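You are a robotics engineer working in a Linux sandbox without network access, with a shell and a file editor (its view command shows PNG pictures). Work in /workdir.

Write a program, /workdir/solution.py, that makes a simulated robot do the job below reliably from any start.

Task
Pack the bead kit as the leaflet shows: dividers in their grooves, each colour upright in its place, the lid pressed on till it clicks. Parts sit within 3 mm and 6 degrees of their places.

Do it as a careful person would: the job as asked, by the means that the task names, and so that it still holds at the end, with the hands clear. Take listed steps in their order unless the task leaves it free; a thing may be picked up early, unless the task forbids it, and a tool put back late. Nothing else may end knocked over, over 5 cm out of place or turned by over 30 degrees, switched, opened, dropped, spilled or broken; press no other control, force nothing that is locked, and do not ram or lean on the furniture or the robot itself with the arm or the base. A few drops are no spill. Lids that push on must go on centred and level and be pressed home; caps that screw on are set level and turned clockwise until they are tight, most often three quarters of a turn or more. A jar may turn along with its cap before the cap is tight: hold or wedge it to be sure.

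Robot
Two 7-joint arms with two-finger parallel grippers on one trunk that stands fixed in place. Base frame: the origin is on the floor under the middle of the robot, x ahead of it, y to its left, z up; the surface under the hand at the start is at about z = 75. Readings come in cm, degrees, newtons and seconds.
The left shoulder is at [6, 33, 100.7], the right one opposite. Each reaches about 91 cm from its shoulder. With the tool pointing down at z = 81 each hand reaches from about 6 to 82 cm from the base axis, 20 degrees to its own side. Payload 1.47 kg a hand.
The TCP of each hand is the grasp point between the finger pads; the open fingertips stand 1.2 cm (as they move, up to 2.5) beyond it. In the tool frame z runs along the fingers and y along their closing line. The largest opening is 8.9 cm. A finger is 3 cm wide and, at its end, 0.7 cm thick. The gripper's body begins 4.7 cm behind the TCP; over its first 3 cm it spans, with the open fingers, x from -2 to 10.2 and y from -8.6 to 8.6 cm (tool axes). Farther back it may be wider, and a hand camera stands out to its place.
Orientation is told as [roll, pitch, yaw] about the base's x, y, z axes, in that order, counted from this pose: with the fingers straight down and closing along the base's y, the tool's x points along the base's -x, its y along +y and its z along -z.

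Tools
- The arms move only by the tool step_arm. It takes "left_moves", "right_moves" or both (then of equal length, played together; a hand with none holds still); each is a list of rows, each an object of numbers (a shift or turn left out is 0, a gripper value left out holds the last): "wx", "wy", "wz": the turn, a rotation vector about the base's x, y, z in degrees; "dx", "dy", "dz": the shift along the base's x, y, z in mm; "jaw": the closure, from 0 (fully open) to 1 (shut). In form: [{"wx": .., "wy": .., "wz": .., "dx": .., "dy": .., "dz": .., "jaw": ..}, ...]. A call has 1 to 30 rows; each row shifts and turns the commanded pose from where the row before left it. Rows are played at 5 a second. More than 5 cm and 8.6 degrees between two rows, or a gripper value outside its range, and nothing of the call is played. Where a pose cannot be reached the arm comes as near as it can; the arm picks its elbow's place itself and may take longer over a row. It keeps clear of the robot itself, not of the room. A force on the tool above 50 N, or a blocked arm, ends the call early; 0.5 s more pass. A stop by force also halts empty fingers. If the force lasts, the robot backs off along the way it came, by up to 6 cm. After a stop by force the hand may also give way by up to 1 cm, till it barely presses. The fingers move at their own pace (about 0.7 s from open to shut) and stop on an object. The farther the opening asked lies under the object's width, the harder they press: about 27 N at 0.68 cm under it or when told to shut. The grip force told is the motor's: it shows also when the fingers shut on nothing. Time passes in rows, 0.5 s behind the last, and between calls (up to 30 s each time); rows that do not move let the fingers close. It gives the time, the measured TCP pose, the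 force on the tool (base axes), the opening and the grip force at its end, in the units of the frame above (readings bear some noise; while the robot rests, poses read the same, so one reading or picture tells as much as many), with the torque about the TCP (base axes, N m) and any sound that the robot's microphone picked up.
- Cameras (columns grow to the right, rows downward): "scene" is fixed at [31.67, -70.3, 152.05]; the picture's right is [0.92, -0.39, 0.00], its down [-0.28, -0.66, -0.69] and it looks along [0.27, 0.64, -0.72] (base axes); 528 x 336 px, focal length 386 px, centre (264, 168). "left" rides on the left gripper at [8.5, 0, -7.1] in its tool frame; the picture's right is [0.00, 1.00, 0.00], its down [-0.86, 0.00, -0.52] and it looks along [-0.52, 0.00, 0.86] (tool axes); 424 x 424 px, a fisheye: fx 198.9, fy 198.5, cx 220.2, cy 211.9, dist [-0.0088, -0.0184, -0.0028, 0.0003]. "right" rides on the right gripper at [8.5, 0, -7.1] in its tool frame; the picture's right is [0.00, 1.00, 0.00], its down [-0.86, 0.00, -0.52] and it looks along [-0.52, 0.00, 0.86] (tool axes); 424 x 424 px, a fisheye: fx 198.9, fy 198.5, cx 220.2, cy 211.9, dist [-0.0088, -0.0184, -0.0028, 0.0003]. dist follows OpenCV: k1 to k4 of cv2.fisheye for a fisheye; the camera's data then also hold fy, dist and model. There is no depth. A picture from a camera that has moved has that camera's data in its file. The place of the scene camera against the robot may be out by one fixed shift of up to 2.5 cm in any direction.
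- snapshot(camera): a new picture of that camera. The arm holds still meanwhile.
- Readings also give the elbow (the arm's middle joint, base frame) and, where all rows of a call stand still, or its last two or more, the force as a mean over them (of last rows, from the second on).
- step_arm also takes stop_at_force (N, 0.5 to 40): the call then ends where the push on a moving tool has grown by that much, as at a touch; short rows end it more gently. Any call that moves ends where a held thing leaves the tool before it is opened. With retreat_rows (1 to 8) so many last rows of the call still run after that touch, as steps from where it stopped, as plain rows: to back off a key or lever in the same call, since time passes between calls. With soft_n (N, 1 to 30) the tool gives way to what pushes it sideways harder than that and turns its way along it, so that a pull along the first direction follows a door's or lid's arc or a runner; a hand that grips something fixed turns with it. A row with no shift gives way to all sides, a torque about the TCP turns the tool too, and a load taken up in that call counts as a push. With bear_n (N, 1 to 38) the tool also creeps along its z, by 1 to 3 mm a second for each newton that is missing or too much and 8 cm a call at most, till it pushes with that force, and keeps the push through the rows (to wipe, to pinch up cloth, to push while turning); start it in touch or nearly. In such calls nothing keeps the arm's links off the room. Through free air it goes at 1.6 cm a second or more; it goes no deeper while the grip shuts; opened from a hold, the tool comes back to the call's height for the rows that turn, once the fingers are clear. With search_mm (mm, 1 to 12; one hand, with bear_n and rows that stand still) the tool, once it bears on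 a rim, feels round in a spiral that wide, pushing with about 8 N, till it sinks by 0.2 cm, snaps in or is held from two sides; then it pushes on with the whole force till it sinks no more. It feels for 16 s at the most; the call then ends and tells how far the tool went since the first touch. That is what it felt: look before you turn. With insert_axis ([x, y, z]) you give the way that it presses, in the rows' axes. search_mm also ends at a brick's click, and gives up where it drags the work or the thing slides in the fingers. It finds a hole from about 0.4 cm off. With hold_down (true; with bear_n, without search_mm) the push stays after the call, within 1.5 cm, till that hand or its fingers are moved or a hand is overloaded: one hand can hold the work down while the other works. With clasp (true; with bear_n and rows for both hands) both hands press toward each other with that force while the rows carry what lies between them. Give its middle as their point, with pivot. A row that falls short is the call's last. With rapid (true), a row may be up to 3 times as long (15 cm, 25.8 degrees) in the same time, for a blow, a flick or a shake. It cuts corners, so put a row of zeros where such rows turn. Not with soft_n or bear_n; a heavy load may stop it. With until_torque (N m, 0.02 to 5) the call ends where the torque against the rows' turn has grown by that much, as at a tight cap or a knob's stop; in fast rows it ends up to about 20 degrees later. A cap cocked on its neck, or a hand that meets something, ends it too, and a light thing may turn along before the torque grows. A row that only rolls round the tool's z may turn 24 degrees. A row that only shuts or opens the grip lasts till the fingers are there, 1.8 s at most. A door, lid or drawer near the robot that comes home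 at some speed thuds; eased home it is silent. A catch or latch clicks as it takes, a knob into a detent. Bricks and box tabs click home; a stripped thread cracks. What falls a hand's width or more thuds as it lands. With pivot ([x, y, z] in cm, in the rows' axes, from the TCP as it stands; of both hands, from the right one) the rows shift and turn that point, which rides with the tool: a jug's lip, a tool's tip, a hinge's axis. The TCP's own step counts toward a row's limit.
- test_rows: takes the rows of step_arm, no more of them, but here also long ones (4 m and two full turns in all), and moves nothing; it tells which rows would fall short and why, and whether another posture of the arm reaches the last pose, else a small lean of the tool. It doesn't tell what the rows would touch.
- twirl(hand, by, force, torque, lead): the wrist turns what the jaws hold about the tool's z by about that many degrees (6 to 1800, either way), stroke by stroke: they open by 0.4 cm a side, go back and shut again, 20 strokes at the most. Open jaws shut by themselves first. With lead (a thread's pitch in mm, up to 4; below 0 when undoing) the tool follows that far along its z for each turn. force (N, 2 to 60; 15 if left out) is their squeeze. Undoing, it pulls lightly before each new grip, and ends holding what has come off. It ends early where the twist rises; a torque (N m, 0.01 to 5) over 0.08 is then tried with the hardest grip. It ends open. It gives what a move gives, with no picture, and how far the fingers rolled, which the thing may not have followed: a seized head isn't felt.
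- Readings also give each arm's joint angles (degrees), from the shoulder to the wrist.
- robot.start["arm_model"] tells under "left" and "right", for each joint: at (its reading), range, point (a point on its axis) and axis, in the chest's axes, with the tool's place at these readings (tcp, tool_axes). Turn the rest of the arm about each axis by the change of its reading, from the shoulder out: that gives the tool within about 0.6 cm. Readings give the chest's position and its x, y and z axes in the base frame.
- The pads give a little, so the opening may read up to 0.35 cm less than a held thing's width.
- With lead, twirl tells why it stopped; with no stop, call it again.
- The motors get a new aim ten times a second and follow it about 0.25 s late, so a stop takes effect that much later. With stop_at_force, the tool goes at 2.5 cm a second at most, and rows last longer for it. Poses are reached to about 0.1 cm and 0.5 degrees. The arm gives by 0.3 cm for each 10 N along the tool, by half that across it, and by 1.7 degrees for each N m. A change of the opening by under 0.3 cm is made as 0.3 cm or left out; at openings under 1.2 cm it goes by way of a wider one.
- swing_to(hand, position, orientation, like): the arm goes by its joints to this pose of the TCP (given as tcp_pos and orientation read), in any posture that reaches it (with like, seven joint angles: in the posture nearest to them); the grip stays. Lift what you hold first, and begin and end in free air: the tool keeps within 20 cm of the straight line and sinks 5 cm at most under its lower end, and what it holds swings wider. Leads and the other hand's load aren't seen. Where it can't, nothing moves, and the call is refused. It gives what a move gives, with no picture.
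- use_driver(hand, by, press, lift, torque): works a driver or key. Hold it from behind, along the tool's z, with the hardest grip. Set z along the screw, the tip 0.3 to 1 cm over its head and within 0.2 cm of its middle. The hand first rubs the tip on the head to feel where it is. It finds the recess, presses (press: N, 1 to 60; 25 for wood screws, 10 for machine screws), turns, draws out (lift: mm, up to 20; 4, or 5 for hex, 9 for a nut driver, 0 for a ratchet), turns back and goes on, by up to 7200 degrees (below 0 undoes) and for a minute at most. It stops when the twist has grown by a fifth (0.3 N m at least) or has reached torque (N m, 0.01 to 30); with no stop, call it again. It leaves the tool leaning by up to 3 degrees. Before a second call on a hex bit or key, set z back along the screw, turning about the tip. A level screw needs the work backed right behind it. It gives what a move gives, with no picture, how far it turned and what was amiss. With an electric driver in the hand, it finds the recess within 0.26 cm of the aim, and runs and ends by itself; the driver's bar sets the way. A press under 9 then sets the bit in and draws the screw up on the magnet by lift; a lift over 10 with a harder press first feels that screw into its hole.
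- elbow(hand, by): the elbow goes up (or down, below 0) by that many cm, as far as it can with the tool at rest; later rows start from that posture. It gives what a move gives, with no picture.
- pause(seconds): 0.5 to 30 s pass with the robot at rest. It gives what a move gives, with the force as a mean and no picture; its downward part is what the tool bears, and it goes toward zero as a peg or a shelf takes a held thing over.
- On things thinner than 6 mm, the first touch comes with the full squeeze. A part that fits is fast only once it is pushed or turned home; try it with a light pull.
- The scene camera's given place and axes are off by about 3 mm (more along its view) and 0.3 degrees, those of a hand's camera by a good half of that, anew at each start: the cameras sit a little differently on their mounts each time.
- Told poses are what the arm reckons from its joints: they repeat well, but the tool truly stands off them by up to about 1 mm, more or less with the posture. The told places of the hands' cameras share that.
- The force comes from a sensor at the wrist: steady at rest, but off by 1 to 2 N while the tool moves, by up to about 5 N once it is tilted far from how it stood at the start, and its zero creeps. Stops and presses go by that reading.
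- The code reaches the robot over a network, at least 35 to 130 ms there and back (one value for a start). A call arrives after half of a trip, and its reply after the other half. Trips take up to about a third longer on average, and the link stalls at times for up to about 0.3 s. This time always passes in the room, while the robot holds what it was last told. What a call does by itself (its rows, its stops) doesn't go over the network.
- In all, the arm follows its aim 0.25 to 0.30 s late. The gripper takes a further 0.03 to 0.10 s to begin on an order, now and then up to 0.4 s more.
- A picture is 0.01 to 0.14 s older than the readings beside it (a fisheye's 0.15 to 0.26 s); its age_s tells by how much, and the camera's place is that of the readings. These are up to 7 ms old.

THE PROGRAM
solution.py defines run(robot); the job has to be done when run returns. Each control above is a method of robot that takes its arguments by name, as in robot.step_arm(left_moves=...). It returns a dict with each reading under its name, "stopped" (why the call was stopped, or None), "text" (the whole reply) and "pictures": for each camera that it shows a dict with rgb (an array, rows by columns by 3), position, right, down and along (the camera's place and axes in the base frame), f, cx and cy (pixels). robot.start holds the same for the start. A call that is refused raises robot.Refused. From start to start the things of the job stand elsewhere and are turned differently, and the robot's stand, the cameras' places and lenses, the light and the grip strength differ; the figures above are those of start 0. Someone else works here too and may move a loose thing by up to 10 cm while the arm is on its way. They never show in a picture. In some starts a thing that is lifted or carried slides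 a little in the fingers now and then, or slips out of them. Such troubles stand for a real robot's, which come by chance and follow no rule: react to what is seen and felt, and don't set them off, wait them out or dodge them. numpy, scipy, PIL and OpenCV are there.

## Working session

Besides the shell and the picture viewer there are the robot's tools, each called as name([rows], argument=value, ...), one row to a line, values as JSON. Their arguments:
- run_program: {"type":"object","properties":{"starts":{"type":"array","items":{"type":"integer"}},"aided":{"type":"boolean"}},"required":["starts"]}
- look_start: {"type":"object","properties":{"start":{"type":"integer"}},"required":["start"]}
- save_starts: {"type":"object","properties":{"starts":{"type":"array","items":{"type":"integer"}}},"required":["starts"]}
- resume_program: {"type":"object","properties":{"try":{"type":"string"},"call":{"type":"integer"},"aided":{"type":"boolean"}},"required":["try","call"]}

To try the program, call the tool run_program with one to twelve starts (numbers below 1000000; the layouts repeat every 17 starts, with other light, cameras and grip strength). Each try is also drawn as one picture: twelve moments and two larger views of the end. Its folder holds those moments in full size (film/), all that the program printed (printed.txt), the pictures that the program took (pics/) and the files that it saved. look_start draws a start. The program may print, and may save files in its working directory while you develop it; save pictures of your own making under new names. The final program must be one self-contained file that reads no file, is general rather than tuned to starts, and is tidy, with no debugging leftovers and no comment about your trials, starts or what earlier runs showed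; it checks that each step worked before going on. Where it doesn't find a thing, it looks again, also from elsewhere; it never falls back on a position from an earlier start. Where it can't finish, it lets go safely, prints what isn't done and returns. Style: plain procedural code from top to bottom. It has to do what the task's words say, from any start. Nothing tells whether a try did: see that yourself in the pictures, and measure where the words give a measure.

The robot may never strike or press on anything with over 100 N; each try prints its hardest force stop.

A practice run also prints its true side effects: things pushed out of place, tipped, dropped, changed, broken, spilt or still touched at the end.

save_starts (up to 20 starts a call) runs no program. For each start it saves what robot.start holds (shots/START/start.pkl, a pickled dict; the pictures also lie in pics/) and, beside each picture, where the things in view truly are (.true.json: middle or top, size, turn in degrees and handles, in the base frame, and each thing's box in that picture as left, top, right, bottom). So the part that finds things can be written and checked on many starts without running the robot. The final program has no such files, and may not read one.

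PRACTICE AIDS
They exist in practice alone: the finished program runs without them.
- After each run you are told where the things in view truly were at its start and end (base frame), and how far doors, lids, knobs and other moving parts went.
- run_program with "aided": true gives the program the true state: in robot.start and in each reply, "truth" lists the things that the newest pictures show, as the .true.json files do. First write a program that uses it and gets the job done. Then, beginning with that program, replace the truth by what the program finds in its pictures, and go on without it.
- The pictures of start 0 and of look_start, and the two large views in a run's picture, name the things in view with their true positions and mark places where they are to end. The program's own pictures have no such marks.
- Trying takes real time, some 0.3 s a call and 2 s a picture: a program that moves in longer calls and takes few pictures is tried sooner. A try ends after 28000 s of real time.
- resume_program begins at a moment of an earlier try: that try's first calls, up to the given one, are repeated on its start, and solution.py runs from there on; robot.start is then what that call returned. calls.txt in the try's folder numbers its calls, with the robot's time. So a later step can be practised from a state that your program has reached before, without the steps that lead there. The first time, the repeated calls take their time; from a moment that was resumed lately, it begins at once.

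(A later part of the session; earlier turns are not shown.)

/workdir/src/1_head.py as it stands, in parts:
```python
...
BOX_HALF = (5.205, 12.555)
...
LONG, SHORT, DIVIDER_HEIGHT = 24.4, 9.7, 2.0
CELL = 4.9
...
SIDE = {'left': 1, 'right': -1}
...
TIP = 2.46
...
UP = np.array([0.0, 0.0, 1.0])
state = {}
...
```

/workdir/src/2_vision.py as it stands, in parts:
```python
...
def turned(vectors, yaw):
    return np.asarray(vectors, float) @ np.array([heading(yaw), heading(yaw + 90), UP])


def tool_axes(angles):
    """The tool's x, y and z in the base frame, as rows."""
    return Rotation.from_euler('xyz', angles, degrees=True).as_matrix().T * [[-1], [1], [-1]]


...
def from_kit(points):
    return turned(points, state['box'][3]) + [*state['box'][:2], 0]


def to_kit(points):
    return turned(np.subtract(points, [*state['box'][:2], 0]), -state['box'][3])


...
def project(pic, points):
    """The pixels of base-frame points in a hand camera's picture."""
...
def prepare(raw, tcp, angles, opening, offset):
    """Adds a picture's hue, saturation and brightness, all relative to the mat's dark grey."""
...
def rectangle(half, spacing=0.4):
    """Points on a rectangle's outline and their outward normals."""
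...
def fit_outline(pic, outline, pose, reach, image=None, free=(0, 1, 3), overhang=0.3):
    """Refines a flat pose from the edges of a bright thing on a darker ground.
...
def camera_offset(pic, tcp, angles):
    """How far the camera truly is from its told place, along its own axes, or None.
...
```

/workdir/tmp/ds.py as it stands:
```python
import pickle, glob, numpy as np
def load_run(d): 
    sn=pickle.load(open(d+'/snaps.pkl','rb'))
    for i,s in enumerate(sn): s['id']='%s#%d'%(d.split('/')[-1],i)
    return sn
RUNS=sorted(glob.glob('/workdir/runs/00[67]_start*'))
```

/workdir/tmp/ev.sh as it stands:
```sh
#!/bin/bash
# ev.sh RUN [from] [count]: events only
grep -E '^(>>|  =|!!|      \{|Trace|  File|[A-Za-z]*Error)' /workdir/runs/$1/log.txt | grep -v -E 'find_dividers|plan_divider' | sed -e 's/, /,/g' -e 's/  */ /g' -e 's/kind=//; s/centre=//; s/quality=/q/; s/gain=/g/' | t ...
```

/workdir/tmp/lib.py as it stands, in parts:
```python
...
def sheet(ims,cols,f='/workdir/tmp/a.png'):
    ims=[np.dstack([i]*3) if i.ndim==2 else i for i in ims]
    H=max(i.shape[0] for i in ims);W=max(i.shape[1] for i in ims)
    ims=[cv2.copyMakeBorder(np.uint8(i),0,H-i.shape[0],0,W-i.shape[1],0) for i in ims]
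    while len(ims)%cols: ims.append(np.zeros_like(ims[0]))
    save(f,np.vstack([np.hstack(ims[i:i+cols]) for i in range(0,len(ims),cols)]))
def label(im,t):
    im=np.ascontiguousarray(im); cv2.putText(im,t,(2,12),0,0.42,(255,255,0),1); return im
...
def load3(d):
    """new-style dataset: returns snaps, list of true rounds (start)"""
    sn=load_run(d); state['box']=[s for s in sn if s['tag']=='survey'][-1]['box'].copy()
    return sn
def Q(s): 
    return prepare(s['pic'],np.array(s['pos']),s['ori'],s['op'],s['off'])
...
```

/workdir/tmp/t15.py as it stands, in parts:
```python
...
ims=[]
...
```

run_program(starts=[2,4], aided=true)

```text
start 2: the program ran to its end; ended at 715 s after 548 calls; force stops 0; side effects: none; picture: runs/011_start2/film.png
truly, at the start (base frame, cm): long divider middle [63.5, 5.0, 77.2], turned -90.0 degrees; short divider middle [57.0, 23.5, 77.2], turned 0.0 degrees; short divider middle [57.0, 27.5, 77.2], turned 0.0 degrees; short divider middle [57.0, 31.5, 77.2], turned 0.0 degrees; short divider middle [57.0, 35.5, 77.2], turned 0.0 degrees; pony bead pack middle [60.4, -29.1, 77.7], turned 115.0 degrees; pony bead pack middle [35.8, 32.1, 77.7], turned 103.0 degrees; pony bead pack middle [57.2, -14.2, 77.7], turned 144.0 degrees; pony bead pack middle [36.5, 22.5, 77.7], turned -74.0 degrees; elastic cord reel middle [41.6, -26.8, 77.7], turned -21.0 degrees; elastic cord reel middle [55.8, 40.0, 77.7], turned -115.0 degrees; pony bead pack middle [64.6, 40.8, 77.7], turned 89.0 degrees; pony bead pack middle [40.2, -13.4, 77.7], turned 108.0 degrees; pony bead pack middle [52.1, -24.4, 77.7], turned 10.0 degrees; pony bead pack middle [65.1, -20.2, 77.7], turned -131.0 degrees; bead kit lid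 middle [40.8, 5.0, 78.0], turned -90.0 degrees
truly, at the end (base frame, cm): long divider middle [53.9, 4.9, 77.6], turned -90.0 degrees; short divider middle [53.6, 11.5, 78.9], turned -4.0 degrees; short divider middle [53.8, 11.0, 79.1], turned 6.0 degrees; short divider middle [53.4, 14.1, 78.5], turned -29.0 degrees; short divider middle [54.3, 9.5, 78.9], turned -23.0 degrees; pony bead pack middle [60.4, -29.1, 77.7], turned 115.0 degrees; pony bead pack middle [35.8, 32.1, 77.7], turned 103.0 degrees; pony bead pack middle [57.2, -14.2, 77.7], turned 144.0 degrees; pony bead pack middle [36.5, 22.5, 77.7], turned -74.0 degrees; elastic cord reel middle [41.6, -26.8, 77.7], turned -21.0 degrees; elastic cord reel middle [55.8, 40.0, 77.7], turned -115.0 degrees; pony bead pack middle [64.6, 40.8, 77.7], turned 89.0 degrees; pony bead pack middle [40.2, -13.4, 77.7], turned 108.0 degrees; pony bead pack middle [52.1, -24.4, 77.7], turned 10.0 degrees; pony bead pack middle [65.1, -20.2, 77.7], turned -131.0 degrees; bead kit lid middle [40.8, 5.0, 78.0], turned -90.0 degrees
short divider 1: the divider is not down in its grooves.
short divider 1: the divider is not down in its grooves.
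short divider 1: the divider is not down in its grooves.
short divider 1: the divider is not down in its grooves.
short divider 1: it is nowhere to be seen.
short divider 1: it is nowhere to be seen.
Not done: short divider 1, short divider 2, short divider 3, short divider 4, cell 1 (red), cell 2 (orange), cell 3 (yellow), cell 4 (green), cell 5 (reel), cell 6 (reel), cell 7 (pink), cell 8 (purple), cell 9 (blue), cell 10 (teal), lid
elbow 37.1 time 715 pics 119

start 4: the program ran to its end; ended at 732 s after 510 calls; force stops 0; side effects: none; picture: runs/011_start4/film.png
truly, at the start (base frame, cm): long divider middle [58.5, -10.0, 77.2], turned -90.0 degrees; short divider middle [52.0, 8.5, 77.2], turned 0.0 degrees; short divider middle [52.0, 12.5, 77.2], turned 0.0 degrees; short divider middle [52.0, 16.5, 77.2], turned 0.0 degrees; short divider middle [52.0, 20.5, 77.2], turned 0.0 degrees; pony bead pack middle [32.6, -35.7, 77.7], turned -39.0 degrees; pony bead pack middle [47.0, 28.2, 76.5], turned -28.0 degrees; pony bead pack middle [56.3, -27.0, 77.7], turned -80.0 degrees; pony bead pack middle [43.1, 8.8, 77.7], turned 150.0 degrees; elastic cord reel middle [37.5, -41.8, 77.7], turned 15.0 degrees; elastic cord reel middle [64.8, 22.8, 76.6], turned 92.0 degrees; pony bead pack middle [36.0, 13.5, 77.7], turned 28.0 degrees; pony bead pack middle [48.0, -29.2, 77.7], turned -32.0 degrees; pony bead pack middle [40.1, -50.1, 76.6], turned -4.0 degrees; pony bead pack middle [64.1, -39.2, 76.5], turned 45.0 degrees; bead kit lid middle [35.8, -10.0, 78.0], turned -90.0 degrees
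truly, at the end (base frame, cm): long divider middle [49.1, -9.9, 77.6], turned -90.0 degrees; short divider middle [49.1, -2.6, 77.6], turned 0.0 degrees; short divider middle [49.1, -7.5, 77.6], turned 0.0 degrees; short divider middle [49.1, -12.4, 77.6], turned 0.0 degrees; short divider middle [49.1, -17.3, 77.6], turned 0.0 degrees; pony bead pack middle [51.4, -0.2, 78.1], turned 9.0 degrees; pony bead pack middle [51.6, -5.0, 78.1], turned -51.0 degrees; pony bead pack middle [51.5, -9.8, 78.1], turned -47.0 degrees; pony bead pack middle [51.6, -14.8, 78.1], turned 153.0 degrees; elastic cord reel middle [51.4, -19.7, 78.1], turned 72.0 degrees; elastic cord reel middle [46.8, -0.1, 78.1], turned -56.0 degrees; pony bead pack middle [46.9, -4.9, 78.1], turned 32.0 degrees; pony bead pack middle [46.8, -9.9, 78.1], turned 4.0 degrees; pony bead pack middle [46.9, -14.8, 78.1], turned 143.0 degrees; pony bead pack middle [46.7, -19.7, 78.1], turned 92.0 degrees; bead kit lid middle [49.1, -9.9, 80.4], turned -90.0 degrees
cell 7 (pink): it does not stand in its cell.
The kit is packed and its lid has clicked.
elbow 45.1 time 732 pics 98
```

```bash
cd /workdir; grep -n 'put_divider' runs/011_start2/log.txt | head -3; sed -e 's/, /,/g' -e 's/  */ /g' runs/011_start2/log.txt | awk '/put_divider/{n++} n==2' | cut -c1-150 | head -42
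```

```text
65:>> put_divider ((0, 0), 24.40)
97:>> put_divider ((0, 7.35), 9.70)
180:!! SETBACK in put_divider the divider is not down in its grooves
>> put_divider ((0,7.35),9.70)
 = find_dividers ((pic3,pic4,pic5,pic6,pic7,pic9,pic10,pic11,pic12,pic13),9.70) -> ([56.94 23.32 78.2 90.31],[57.07 27.37 78.2 90.31],[57.05 31.42 78.
 = plan_divider ([56.94 23.32 78.2 ],180.31,[53.85 12.2 0. ]) -> (left,0.31,0,0.00) 
 83 l [56.99,23.3,85.09] [-0.2,0.1,0.3] F [0.3,-0.3,-0.2] op 1.84 ey 27.41 j7 -175.7 
 85 l [56.94,23.24,83.16] [-0.2,0.1,0.4] F [0.1,-0.3,0.0] op 1.84 ey 27.0 j7 -176.3 
 snap 17 left
 = fit_outline -> ([57.03 23.41 78.2 90. ],1.00) 
 86 l [56.98,23.49,81.81] [0.2,-0.3,0.0] F [0.1,-0.3,0.2] op 1.84 ey 27.4 j7 -175.4 
 87 l [57.11,23.39,81.43] [-0.1,0.1,-0.1] F [0.3,-0.2,0.0] op 1.84 ey 27.39 j7 -175.9 
 88 l [56.97,23.43,81.02] [-0.1,0.1,0.0] F [0.2,-0.2,0.0] op 1.84 ey 27.3 j7 -176.0 
 89 l [56.99,23.41,79.46] [-0.1,0.1,0.0] F [0.0,-0.3,0.2] op 1.84 ey 27.11 j7 -176.5 
 91 l [56.99,23.41,79.47] [-0.1,0.1,0.0] F [0.1,-0.3,0.2] op 0.23 ey 27.11 j7 -176.5 
 93 l [57.0,23.42,84.79] [-0.1,0.1,0.0] F [0.3,-0.4,0.0] op 0.23 ey 28.2 j7 -174.5 
 95 l [53.76,12.22,84.75] [-0.1,0.1,0.4] F [-0.1,0.2,-0.1] op 0.23 ey 26.01 j7 -159.6 
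 snap 18 left
 TRUTH short divider [53.8,12.3,82.5] 0.0 0
 = fit_outline -> ([53.93 4.86 79.8 0.66],1.00) 
>> feel_in (left,[53.81 12.21 79.87 0. 0. 0.66],3.60,1.50)
 96 l [53.75,12.22,84.67] [-0.1,0.1,0.4] F [0.0,-0.1,0.1] op 0.23 ey 25.9 j7 -159.6 
 97 l [53.77,12.19,84.34] [-0.2,0.1,0.9] F [0.1,-0.2,0.2] op 0.23 ey 25.92 j7 -159.2 
 98 l [53.87,12.24,83.89] [0.6,0.0,0.9] F [0.1,-0.1,0.0] op 0.23 ey 25.61 j7 -158.6 
 99 l [53.78,12.21,83.48] [-0.1,0.1,0.4] F [0.0,-0.2,0.0] op 0.23 ey 25.7 j7 -159.8 
 100 l [53.87,12.2,82.47] [-0.2,-0.1,0.4] F [1.1,-0.2,-0.2] op 0.23 ey 25.5 j7 -159.9 TOUCH 
 102 l [53.72,12.17,84.63] [-0.2,0.0,0.4] F [0.2,0.1,-0.4] op 0.23 ey 25.99 j7 -159.3 
 102 l [54.01,12.19,84.28] [-0.2,-0.1,0.9] F [-0.2,0.1,0.0] op 0.23 ey 25.91 j7 -159.1 
 104 l [53.96,12.26,83.85] [0.2,0.2,0.4] F [0.4,0.0,-0.1] op 0.23 ey 25.8 j7 -159.4 
 104 l [53.87,12.19,83.44] [-0.2,-0.1,0.9] F [0.2,0.0,0.4] op 0.23 ey 25.7 j7 -159.1 
 107 l [53.96,12.24,81.82] [-0.2,-0.1,0.9] F [0.3,0.2,0.3] op 0.23 ey 25.4 j7 -159.4 TOUCH 
 108 l [53.87,12.26,84.66] [0.0,0.0,0.9] F [0.0,0.2,0.2] op 0.23 ey 26.11 j7 -158.6 
 109 l [53.69,12.13,84.28] [0.1,-0.1,0.8] F [0.3,0.2,-0.3] op 0.23 ey 26.01 j7 -158.3 
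 110 l [53.74,12.3,83.84] [0.1,-0.1,0.3] F [0.3,-0.2,0.0] op 0.23 ey 25.99 j7 -159.0 
 111 l [53.64,12.08,83.5] [0.1,-0.1,0.8] F [0.1,-0.1,0.2] op 0.23 ey 25.91 j7 -158.4 
 112 l [53.69,12.1,83.06] [0.1,-0.1,0.8] F [0.5,-0.1,0.4] op 0.23 ey 25.8 j7 -158.4 TOUCH 
 113 l [53.6,12.15,84.68] [0.1,-0.1,0.8] F [0.1,-0.1,-0.3] op 0.23 ey 26.21 j7 -158.1 
 114 l [53.87,12.32,84.25] [-0.2,0.3,0.8] F [0.2,-0.2,0.3] op 0.23 ey 26.11 j7 -159.0 
 115 l [53.83,12.35,83.9] [0.1,-0.1,0.3] F [0.3,-0.1,0.2] op 0.23 ey 26.11 j7 -159.0 
 116 l [53.78,12.43,83.48] [0.1,-0.1,0.8] F [0.1,-0.2,-0.3] op 0.23 ey 26.01 j7 -158.7 
 118 l [53.85,12.42,82.7] [0.1,-0.1,0.8] F [1.5,-0.1,-0.6] op 0.23 ey 25.79 j7 -158.7 TOUCH 
 118 l [53.75,12.44,84.75] [0.1,-0.1,0.8] F [0.3,-0.2,-0.4] op 0.23 ey 26.39 j7 -158.3 
 120 l [53.85,12.04,84.31] [0.1,-0.1,0.8] F [-0.1,-0.2,-0.1] op 0.23 ey 26.1 j7 -158.0 
 120 l [53.79,12.02,83.84] [-0.2,0.3,0.8] F [0.2,-0.1,-0.2] op 0.23 ey 26.09 j7 -158.5 
 122 l [53.81,12.12,83.55] [-0.3,-0.4,0.3] F [0.4,0.1,0.0] op 0.23 ey 26.1 j7 -158.9 
```

```bash
cd /workdir && sed -n '65,96p;139,182p' runs/011_start2/log.txt | sed -e 's/, /,/g' -e 's/  */ /g' -e 's/ ey.*j7 [-0-9.]*//' | grep -E 'TOUCH|TRUTH|=|>>|snap' | cut -c1-130; echo; grep -A12 'feel_in' runs/009_start2/log.txt runs/011_start4/log.txt | grep -E 'TOUCH|feel_in' | sed -e 's/, /,/g' -e 's/  */ /g' -e 's/ ey.*j7 [-0-9.]*//' -e 's/^runs.//; s/.log.txt.//' | cut -c1-130
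```

```text
>> put_divider ((0,0),24.40)
 = find_dividers ((pic3,pic4,pic5,pic6,pic7,pic9,pic10,pic11,pic12,pic13),24.40) -> ([63.48 4.96 78.2 -0.15]) (0.62,0.13,0.13,0.12
 = plan_divider ([63.48 4.96 78.2 ],89.85,[53.88 5.13 0. ]) -> (left,89.85,0,0.00) 
 snap 14 left
 = fit_outline -> ([63.47 4.93 78.2 0.01],1.00) 
 snap 15 left
 TRUTH long divider [53.8,5.2,82.5] -90.0 0
 = fit_outline -> ([53.99 4.85 79.8 0.06],1.00) 
>> feel_in (left,[53.99 4.83 79.88 0. 0. 90.06],3.60,1.50)
 75 l [54.01,4.81,79.87] [-0.1,-0.1,90.3] F [0.3,-0.5,0.6] op 0.23 TOUCH 
>> divider_is_home (left,(0,0),24.40)
 snap 16 left
 TRUTH long divider [54.0,4.9,77.6] -90.0 0
 = fit_outline -> ([53.89 4.85 79.8 0.31],1.00) 
 = fit_outline -> ([53.95 4.85 78.6 0.63],0.95) 
 124 l [53.84,12.06,81.99] [-0.3,-0.4,0.3] F [0.7,0.4,1.2] op 0.23 TOUCH 
 129 l [54.14,12.21,83.05] [0.1,-0.1,0.3] F [-0.1,-0.1,0.8] op 0.23 TOUCH 
 134 l [53.63,12.16,83.04] [-0.2,0.3,0.8] F [0.0,0.0,0.1] op 0.23 TOUCH 
 141 l [54.02,12.46,82.02] [-0.2,0.3,0.8] F [0.0,0.4,0.6] op 0.23 TOUCH 
 146 l [53.7,12.04,83.04] [0.1,0.0,0.8] F [0.2,-0.2,0.3] op 0.23 TOUCH 
 152 l [53.99,12.02,81.92] [0.1,-0.1,0.8] F [0.3,0.0,0.7] op 0.23 TOUCH 
 158 l [53.67,12.39,83.02] [0.1,-0.1,0.3] F [-0.2,0.1,0.3] op 0.23 TOUCH 
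 161 l [53.68,12.36,83.0] [0.1,-0.1,0.3] F [0.6,0.0,0.4] op 0.23 TOUCH 
>> divider_is_home (left,(0,7.35),9.70)
 snap 19 left
 TRUTH short divider [53.7,12.6,79.6] -4.0 30
 = fit_outline -> ([53.88 4.77 79.8 0.39],1.00) 
 = fit_outline -> ([53.84 11.81 78.6 96.36],0.82) 
>> let_go (left)

009_start2>> feel_in (left,[54.01 4.85 79.95 0. 0. 90.08],3.60,1.50)
009_start2 60 l [54.05,4.78,79.94] [-0.2,-0.2,90.0] F [0.2,-0.3,-0.1] op 0.23 TOUCH 
009_start2>> feel_in (left,[53.99 12.22 79.9 0. 0. 0.3 ],3.60,1.50)
009_start2 87 l [54.02,12.24,81.14] [0.2,-0.2,0.6] F [0.3,-0.5,0.4] op 0.23 TOUCH 
009_start2>> feel_in (left,[54.04 7.28 79.91 0. 0. 0.17],3.60,1.50)
009_start2 112 l [54.08,7.31,81.13] [0.0,0.0,0.0] F [-0.1,0.2,0.8] op 0.23 TOUCH 
009_start2>> feel_in (left,[54.02 2.44 79.96 0. 0. 0.37],3.60,1.50)
009_start2 138 l [54.11,2.43,81.12] [0.4,0.0,0.3] F [0.1,-0.1,0.9] op 0.23 TOUCH 
009_start2>> feel_in (left,[53.89 -2.49 79.9 0. 0. -0.23],3.60,1.50)
009_start2 165 l [53.97,-2.42,81.79] [0.0,-0.4,-0.3] F [1.5,-0.4,-0.6] op 0.23 TOUCH 
009_start2 172 l [54.04,-2.46,81.11] [-0.3,0.0,-0.3] F [0.2,-0.2,0.6] op 0.23 TOUCH 
011_start4>> feel_in (right,[ 49.02 -10.21 79.84 0. 0. -90.08],3.60,1.50)
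011_start4 75 r [49.02,-10.17,79.85] [0.0,0.0,-90.1] F [-0.1,0.1,0.0] op 0.25 TOUCH 
011_start4>> feel_in (left,[48.91 -2.59 79.81 0. 0. -0.09],3.60,1.50)
011_start4 106 l [48.91,-2.62,81.05] [0.0,0.0,-0.2] F [0.0,0.0,0.7] op 0.25 TOUCH 
011_start4>> feel_in (left,[48.86 -7.49 79.95 0. 0. -0.19],3.60,1.50)
011_start4 129 l [48.94,-7.47,82.32] [0.3,0.1,-0.1] F [0.9,0.1,0.5] op 0.25 TOUCH 
011_start4 136 l [49.0,-7.54,81.06] [0.2,0.1,-0.1] F [-0.2,-0.3,0.5] op 0.25 TOUCH 
011_start4>> feel_in (left,[ 48.93 -12.41 79.9 0. 0. -0.2 ],3.60,1.50)
011_start4 162 l [49.01,-12.46,81.08] [0.1,-0.1,-0.1] F [-0.3,0.1,0.3] op 0.25 TOUCH 
011_start4>> feel_in (left,[ 49.04 -17.4 79.85 0. 0. -0.15],3.60,1.50)
011_start4 189 l [48.99,-17.4,81.07] [0.1,-0.4,-0.1] F [-0.3,0.2,0.9] op 0.25 TOUCH 
011_start4>> feel_in (right,[ 48.99 -10.02 83.21 0. 0. -89.96],1.60,0.60)
011_start4 714 r [49.0,-10.01,83.25] [-0.1,0.0,-89.8] F [-1.2,0.2,0.6] op 1.2 TOUCH 
011_start4 719 r [48.97,-9.98,84.78] [0.0,0.0,-89.8] F [-0.8,0.6,0.4] op 0.0 TOUCH 
```

```bash
cd /workdir/tmp && cat > zoom.py <<'E'
from lib import *
# zoom.py RUN k size  idx:x,y,z ...
sn=load_run('/workdir/runs/'+sys.argv[1]); k=float(sys.argv[2]); w,h=map(int,sys.argv[3].split('x')); ims=[]
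for a in sys.argv[5:]:
    i,p=a.split(':'); s=sn[int(i)]; state['box']=s['box']; pic=Q(s)
    px=project(pic,np.array(list(map(float,p.split(',')))))
    im=cv2.getRectSubPix(pic['rgb'],(w,h),tuple(map(float,px)))
    im=cv2.resize(im,None,fx=k,fy=k,interpolation=cv2.INTER_CUBIC); im=np.clip(im*(230/np.percentile(im,99)),0,255)
    ims.append(label(np.uint8(im),i+' '+s['tag']))
sheet(ims,int(sys.argv[4]))
E
python zoom.py 011_start2 4 190x130 2 17:54,12,78 18:54,8,78 16:54,10,78 19:54,12,78
```

```text
(no output)
```

View /workdir/tmp/a.png

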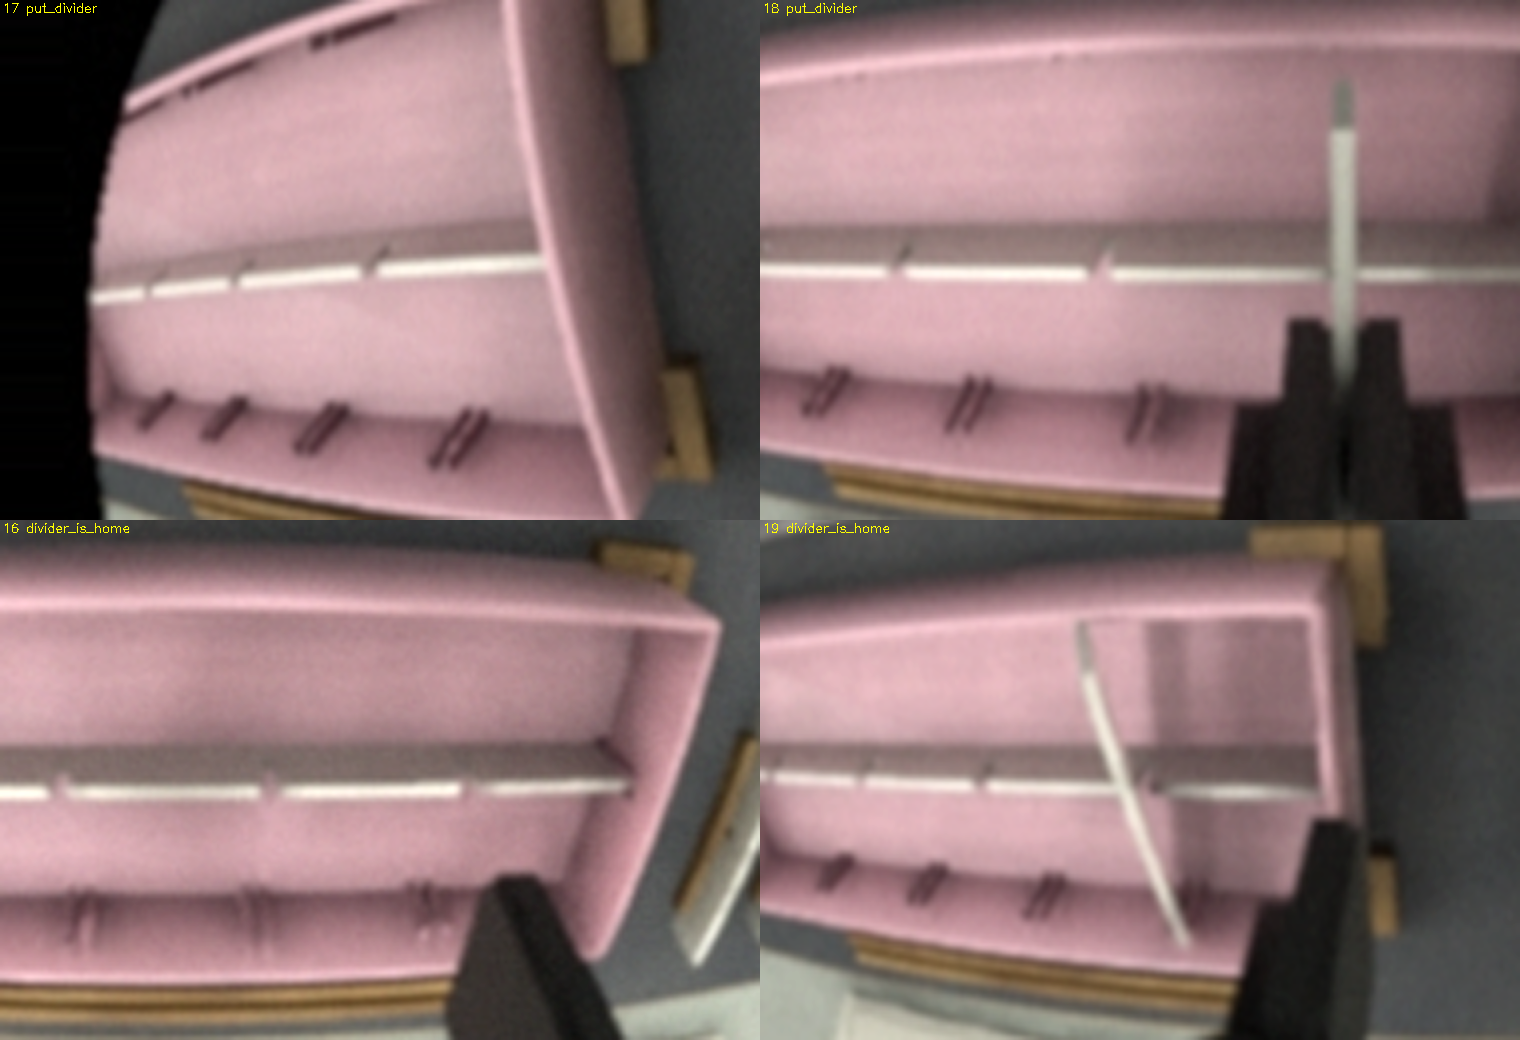

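```bash
cd /workdir/tmp && grep -h camera_offset ../runs/009_start2/log.txt ../runs/011_start2/log.txt ../runs/011_start4/log.txt | cut -c1-120; cat > t22.py <<'E'
from lib import *
np.set_printoptions(suppress=True,linewidth=200,precision=2)
for r in sys.argv[1:]:
  sn=load3('/workdir/runs/'+r); n=0
  for i,s in enumerate(sn):
    if s['tag']!='put_divider' or not 0.1<s['op']<0.5 or abs(s['ori'][2])>45: continue
    n+=1
    if n>4: break
    state['box']=s['box'].copy(); pic=Q(s); tcp=np.array(s['pos'])
    box,q=fit_outline(pic,rectangle(BOX_HALF),state['box'],8); state['box']=box
    gy=CELL*(round(to_kit(tcp)[1]/CELL-.5)+.5); g=from_kit([0,gy,78.6])
    pts,nor=rectangle((0.1,3.0),0.2); k=(nor[:,1]==0)&(abs(pts[:,1])>0.6)
    L,ql=fit_outline(pic,(pts[k],nor[k]),np.r_[g,box[3]],4,pic['white'],(0,),99)
    # held divider's near end
    top=tcp+TIP*tool_axes(s['ori'])[2]+1.15*UP
    pts=np.array([(-SHORT/2,y,0) for y in np.linspace(-.04,.04,6)]); nor=np.tile([-1.,0,0],(6,1))
    H,qh=fit_outline(pic,(pts,nor),np.r_[top,s['ori'][2]],5,pic['white'],(0,),99)
    T=[t['centre'] for t in s['truth'] if 'divider' in t['name']]
    held=max(T,key=lambda c:c[2]); lg=[t['centre'] for t in s['truth'] if 'long' in t['name']][0]
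    print(r,i,'tcp',tcp[:2],'box',g[:2],'yaw %.2f'%box[3],'long %.2f q%.1f'%(L[0],ql),'true',lg[:2],'held %.2f q%.1f'%(H[0]-tcp[0],qh),'true',np.subtract(held,tcp))
E
python t22.py 009_start2 011_start2 011_start4
```

```text
  = camera_offset (pic2, [50.99  4.51 86.24], [-0.3  0.  -0.2]) -> [0.06 0.18 0.48] 
  = camera_offset (pic7, [50.99  4.77 86.2 ], [-0.1  0.  -0.1]) -> [ 0.07 -0.1  -0.35] 
  = camera_offset (pic2, [50.99  4.52 86.18], [0.  0.2 0.1]) -> [0.09 0.11 0.47] 
  = camera_offset (pic8, [50.97  4.8  86.14], [ 0.1 -0.1  0.4]) -> [ 0.04 -0.09 -0.35] 
  = camera_offset (pic2, [ 45.94 -10.53  86.19], [ 0.1 -0.1  0. ]) -> [-0.01  0.01 -0.23] 
  = camera_offset (pic8, [45.84 -9.9  86.23], [ 0.  -0.3 -0.3]) -> [ 0.07  0.06 -0.52] 
009_start2 16 tcp [54.   12.16] box [54.02 12.22] yaw 0.30 long 54.06 q1.0 true [54.0, 4.9] held 0.02 q1.0 true [-0.1   0.04 -2.26]
009_start2 19 tcp [54.08  7.15] box [54.02  7.28] yaw 0.17 long 54.06 q1.0 true [54.0, 4.9] held -0.04 q1.0 true [-0.08  0.05 -2.28]
009_start2 22 tcp [54.02  2.4 ] box [54.01  2.44] yaw 0.37 long 54.09 q1.0 true [54.0, 4.9] held -0.12 q1.0 true [-0.12  0.1  -2.34]
009_start2 25 tcp [54.15 -2.55] box [53.87 -2.49] yaw -0.23 long 54.00 q1.0 true [54.0, 4.9] held -0.05 q1.0 true [-0.05  0.05 -2.31]
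011_start2 18 tcp [53.76 12.22] box [53.85 12.21] yaw 0.66 long 53.89 q1.0 true [54.0, 4.9] held 0.01 q1.0 true [ 0.04  0.08 -2.25]
011_start4 18 tcp [49.  -2.7] box [48.91 -2.59] yaw -0.09 long 48.97 q1.0 true [49.0, -9.9] held 0.06 q1.0 true [ 0.    0.   -2.24]
011_start4 21 tcp [48.87 -7.53] box [48.84 -7.49] yaw -0.19 long 48.89 q0.7 true [48.9, -9.9] held -0.08 q1.0 true [-0.07  0.03 -2.36]
011_start4 24 tcp [ 48.79 -12.42] box [ 48.86 -12.41] yaw -0.20 long 48.87 q1.0 true [48.9, -10.1] held -0.02 q1.0 true [ 0.01  0.02 -2.3 ]
011_start4 27 tcp [ 48.83 -17.52] box [ 48.98 -17.4 ] yaw -0.15 long 48.98 q1.0 true [48.9, -10.1] held -0.06 q1.0 true [-0.03  0.02 -2.27]
```

```bash
cd /workdir/tmp && cat > t23.py <<'E'
from lib import *
np.set_printoptions(suppress=True,linewidth=200,precision=3)
for r in sys.argv[1:]:
  sn=load3('/workdir/runs/'+r)
  for h in SIDE:
    M=[];A=[];ix=[]
    for i,s in enumerate(sn):
        if s['cam']!=h: continue
        ax=tool_axes(s['ori']); p=s['pic']
        M.append(ax@(np.array(p['position'])-s['pos'])); A.append(np.array([p['right'],p['down'],p['along']])@ax.T); ix.append(i)
    M=np.array(M); R=Rotation.from_matrix(np.array(A)); rv=(R*R.mean().inv()).as_rotvec(degrees=True)
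    print(r,h,len(M),'mount',np.median(M,0),'sd',M.std(0),'rot sd',rv.std(0)); print('   first',(M-np.median(M,0))[:2].ravel(),rv[:2].ravel())
print({k:v for k,v in p.items() if k!='rgb'})
E
python t23.py 009_start2 011_start2 011_start4
```

```text
009_start2 left 76 mount [ 8.523 -0.045 -7.1  ] sd [0.021 0.017 0.016] rot sd [0.033 0.031 0.034]
   first [-0.003 -0.024 -0.01   0.008  0.009  0.02 ] [ 0.021 -0.03   0.003  0.031 -0.033  0.008]
009_start2 right 40 mount [ 8.457 -0.105 -6.983] sd [0.029 0.069 0.014] rot sd [0.035 0.04  0.029]
   first [ 0.021 -0.015 -0.002  0.003 -0.052  0.003] [-0.038 -0.017 -0.02   0.03  -0.051  0.03 ]
011_start2 left 67 mount [ 8.526 -0.043 -7.1  ] sd [0.022 0.04  0.017] rot sd [0.04  0.05  0.033]
   first [-0.006 -0.027 -0.01  -0.041 -0.013 -0.051] [ 0.023 -0.048 -0.004 -0.029 -0.058 -0.004]
011_start2 right 52 mount [ 8.453 -0.093 -6.988] sd [0.032 0.088 0.018] rot sd [0.047 0.046 0.043]
   first [ 0.025 -0.027  0.003  0.016 -0.015  0.023] [-0.026 -0.021 -0.039  0.054  0.015 -0.015]
011_start4 left 44 mount [ 8.552 -0.023 -7.1  ] sd [0.024 0.026 0.013] rot sd [0.027 0.03  0.035]
   first [-0.002  0.008 -0.02   0.005 -0.005 -0.015] [ 0.02   0.039 -0.038 -0.005 -0.011  0.049]
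011_start4 right 54 mount [ 8.54  -0.113 -6.97 ] sd [0.075 0.043 0.017] rot sd [0.036 0.034 0.029]
   first [0.09  0.003 0.01  0.063 0.028 0.005] [ 0.046 -0.031 -0.003 -0.005  0.005  0.026]
{'position': array([35.52, -1.74, 91.25]), 'right': array([1.   , 0.005, 0.006]), 'down': array([ 0.002, -0.856,  0.516]), 'along': array([ 0.007, -0.516, -0.856]), 'f': 198.9, 'cx': 220.2, 'cy': 211.9, 'fy': 198.5, 'dist': array([-0.009, -0.018, -0.003,  0.   ]), 'model': 'fisheye', 'age_s': 0.213, 'n': 97}
```

```bash
cd /workdir/tmp && cat > t24.py <<'E'
from lib import *
np.set_printoptions(suppress=True,linewidth=200,precision=3)
def tippx(s):
    g=cv2.GaussianBlur(s['pic']['rgb'].astype(np.float32).mean(2),(0,0),0.7)
    col=np.r_[g[222:240,211:215].mean(1)+g[222:240,224:228].mean(1)]
    d=-np.gradient(col); i=d.argmax(); w=d[i-2:i+3]; y=222+(w*np.arange(i-2,i+3)).sum()/w.sum()
    return y
for r in ['009_start2','011_start2']:
  sn=load3('/workdir/runs/'+r)
  for i,s in enumerate(sn[:34]):
    if s['op']<0.3 and s['cam']=='left' and s['tag'] in('calibrate','put_divider') and abs(s['ori'][2])<10:
        p=s['pic']; state['box']=sn[14]['box']; pic=prepare(p,np.array(s['pos']),s['ori'],s['op'],np.zeros(3))
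        print(r,i,s['tag'],'%.2f'%tippx(s),'told',project(pic,s['pos']+np.array([1.37,0,TIP])@tool_axes(s['ori'])),camera_offset(pic,np.array(s['pos']),s['ori']),s['ori'])
E
python t24.py
```

```text
009_start2 2 calibrate 229.18 told [220.464 231.6  ] [0.064 0.179 0.484] [-0.3, 0.0, -0.2]
009_start2 16 put_divider 229.13 told [220.678 230.913] None [-0.1, 0.2, 0.1]
009_start2 19 put_divider 229.13 told [220.703 231.549] None [0.0, 0.0, 0.7]
009_start2 22 put_divider 229.15 told [220.999 231.701] None [-0.1, -0.3, 0.3]
009_start2 25 put_divider 229.11 told [220.56  230.734] None [-0.3, 0.1, 0.2]
011_start2 2 calibrate 229.18 told [220.747 230.508] [0.083 0.11  0.473] [0.0, 0.2, 0.1]
011_start2 18 put_divider 229.04 told [221.072 231.189] None [-0.1, 0.1, 0.4]
```

```bash
cd /workdir && tail -22 runs/011_start4/log.txt | sed -e 's/, /,/g' -e 's/  */ /g' -e 's/ ey.*j7 [-0-9.]*//' | cut -c1-250; tmp/ev.sh 011_start4 1 400 | grep -B8 -A3 'SETBACK in put_in' | cut -c1-130; grep -h 'misplacement' runs/011_start4/log.txt | sed 's/.*-> //' | tr '\n' ' '
```

```text
 701 r [35.76,-10.13,82.55] [0.2,-0.1,-90.2] F [-0.6,0.5,-0.1] op 3.95 
 702 r [35.76,-10.21,80.72] [0.2,-0.1,-89.8] F [-0.7,0.5,0.2] op 3.95 
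 704 r [35.77,-10.18,80.73] [0.2,-0.1,-89.8] F [-0.7,0.4,0.1] op 1.2 
 705 r [35.81,-10.12,86.31] [0.2,-0.1,-89.8] F [-0.5,0.4,-1.2] op 1.2 
 708 r [48.93,-9.96,86.3] [0.2,-0.1,-89.8] F [-0.6,0.5,-1.3] op 1.2 
>> feel_in (right,[ 48.99 -10.02 83.21 0. 0. -89.96],1.60,0.60)
 709 r [48.9,-9.95,86.07] [0.2,-0.1,-89.8] F [-0.6,0.5,-1.2] op 1.2 
 710 r [49.04,-9.98,85.68] [-0.3,0.1,-89.7] F [-0.5,0.6,-1.1] op 1.2 
 711 r [49.01,-10.06,85.33] [0.2,-0.1,-90.3] F [-0.5,0.4,-1.2] op 1.2 
 712 r [48.95,-10.0,84.85] [-0.3,0.1,-89.8] F [-0.7,0.5,-1.1] op 1.2 
 714 r [49.0,-10.01,83.25] [-0.1,0.0,-89.8] F [-1.2,0.2,0.6] op 1.2 TOUCH 
 715 r [49.0,-10.01,83.26] [-0.1,0.0,-89.8] F [-0.6,0.4,0.3] op 3.0 
>> press_lid (right)
 716 r [48.97,-10.04,86.0] [0.0,0.0,-89.8] F [-0.6,0.4,-0.1] op 3.0 
 717 r [48.97,-10.03,85.99] [0.0,0.0,-89.8] F [-0.5,0.5,-0.2] op 0.0 
 719 r [48.97,-9.98,84.78] [0.0,0.0,-89.8] F [-0.8,0.6,0.4] op 0.0 TOUCH 
 721 r [49.05,-9.96,84.77] [-0.1,0.0,-89.8] F [-5.1,-1.6,11.3] op 0.0 
 724 r [49.1,-9.96,84.75] [0.0,0.1,-89.9] F [-7.8,-2.0,18.9] op 0.0 
 726 r [49.06,-9.97,84.65] [0.0,0.1,-89.9] F [-9.9,-4.5,25.3] op 0.0 ['heard: snap']
 728 r [49.01,-10.02,88.59] [0.0,0.1,-89.8] F [-1.0,0.9,-0.3] op 0.0 
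 728 r [48.93,-9.96,90.02] [0.0,0.1,-89.8] F [-0.7,0.5,-0.2] op 0.0 
 732 r [46.95,-45.97,96.96] [0.1,0.1,-59.8] F [-0.4,0.6,-0.1] op 0.0 
 = fit_round 2 {pink [35.88 13.5 77.7 ] tilt=0 yaw=22.30 g19.06 q0.93} [19.07 17.63 16.08 15.5 13.16]
 = fit_round 1 {pink [35.9 13.51 77.7 ] tilt=0 yaw=33.66 g12.90 q0.96} [12.99 12.61 10.96 10.27 8.71]
>> put_in_cell (left,{pink [35.88 13.5 77.7 ] tilt=0 yaw=22.30 g19.06 q0.93},6)
 = fit_outline -> ([49.03 -9.92 79.8 -0.75],1.00) 
 = fit_outline -> ([49.12 -9.94 79.8 -1.21],0.90) 
 = fit_outline -> ([46.6 -5.04 79.6 0. ],0.47) 
 = fit_top (pic61,pink,[46.77 -4.99 78.1 ]) -> ([46.6 -5.04 78.1 ],0.47) 
 = misplacement (left,6) -> None 
!! SETBACK in put_in_cell it does not stand in its cell
!! SETBACK in put_round it does not stand in its cell
>> let_go (left)
>> put_round (6)
[-0.18 -0.07  0.  ]  [-0.03 -0.07  0.  ]  [ 0.04 -0.06  0.  ]  [-0.04 -0.09  0.  ]  [ 0.04 -0.05  0.  ]  [-0.11  0.02  0.  ]  [ 0.16 -0.04  0.  ]  None  [ 0.15 -0.04  0.  ]  [-0.49  0.03  0.  ]  [ 0.21 -0.01  0.  ]  [-0.31  0.04  0.  ]  [0.17 0.03 0.  ]  [ 0.29 -0.08  0.  ]  [-0.14 -0.02  0.  ]  [0.01 0.01 0.  ]  
```

```bash
cd /workdir/tmp && python t21.py 011_start4; cat > t25.py <<'E'
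from lib import *
sn=load3('/workdir/runs/'+sys.argv[1]); ims=[]
for i in map(int,sys.argv[2:]):
    s=sn[i]; state['box']=s['box'].copy(); pic=Q(s); box,q=fit_outline(pic,rectangle(BOX_HALF),state['box'],8)
    k=3; x0,y0=60,130
    im=cv2.resize(pic['rgb'][y0:y0+170,x0:x0+300],None,fx=k,fy=k,interpolation=cv2.INTER_CUBIC)
    for p in project(pic,box[:3]+turned(rectangle(BOX_HALF)[0],box[3])): cv2.circle(im,tuple(np.int32((p-[x0,y0]+.5)*k)),1,(0,255,255),-1)
    ims.append(label(im,str(i)))
sheet(ims,2)
E
python t25.py 011_start4 61 79
```

```text
32 right red q0.69 err [ 0.   -0.02] miss [-0.18 -0.07] box-div [0.01 0.  ] q1.00
33 right red q0.93 err [ 0.12 -0.03] miss [-0.03 -0.07] box-div [-0.01 -0.  ] q1.00
37 left orange q1.00 err [-0.03 -0.  ] miss [ 0.04 -0.06] box-div [-0.05  0.02] q1.00
41 right yellow q1.00 err [-0.02 -0.05] miss [-0.04 -0.09] box-div [ 0.05 -0.  ] q1.00
45 left green q1.00 err [-0.14 -0.03] miss [ 0.04 -0.05] box-div [-0.03  0.09] q1.00
49 right reel q1.00 err [ 0.07 -0.  ] miss [-0.11  0.02] box-div [0.01 0.02] q1.00
57 left reel q1.00 err [0.06 0.04] miss [ 0.16 -0.04] box-div [-0.06  0.01] q0.80
61 left pink q0.47 err [-0.1  -0.04] miss [-0.17 -0.05] box-div [ 0.16 -0.  ] q0.90
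75 right pink q0.80 err [-0.04 -0.09] miss [ 0.15 -0.04] box-div [ 0.08 -0.02] q0.77
79 right purple q1.00 err [-0.01 -0.01] miss [-0.49  0.03] box-div [ 0.45 -0.  ] q0.90
80 right purple q1.00 err [-0.12 -0.06] miss [ 0.21 -0.01] box-div [-0.06 -0.02] q1.00
81 right purple q0.93 err [-0.01 -0.01] miss [-0.31  0.04] box-div [ 0.37 -0.02] q0.95
82 right purple q1.00 err [-0.03 -0.  ] miss [0.17 0.03] box-div [-0.03  0.  ] q0.61
90 right blue q1.00 err [-0.03 -0.08] miss [ 0.29 -0.08] box-div [-0.03  0.02] q1.00
91 right blue q1.00 err [-0.02 -0.07] miss [-0.14 -0.02] box-div [0.28 0.04] q0.88
95 right teal q1.00 err [-0.05 -0.  ] miss [0.01 0.01] box-div [ 0.01 -0.05] q0.75
```

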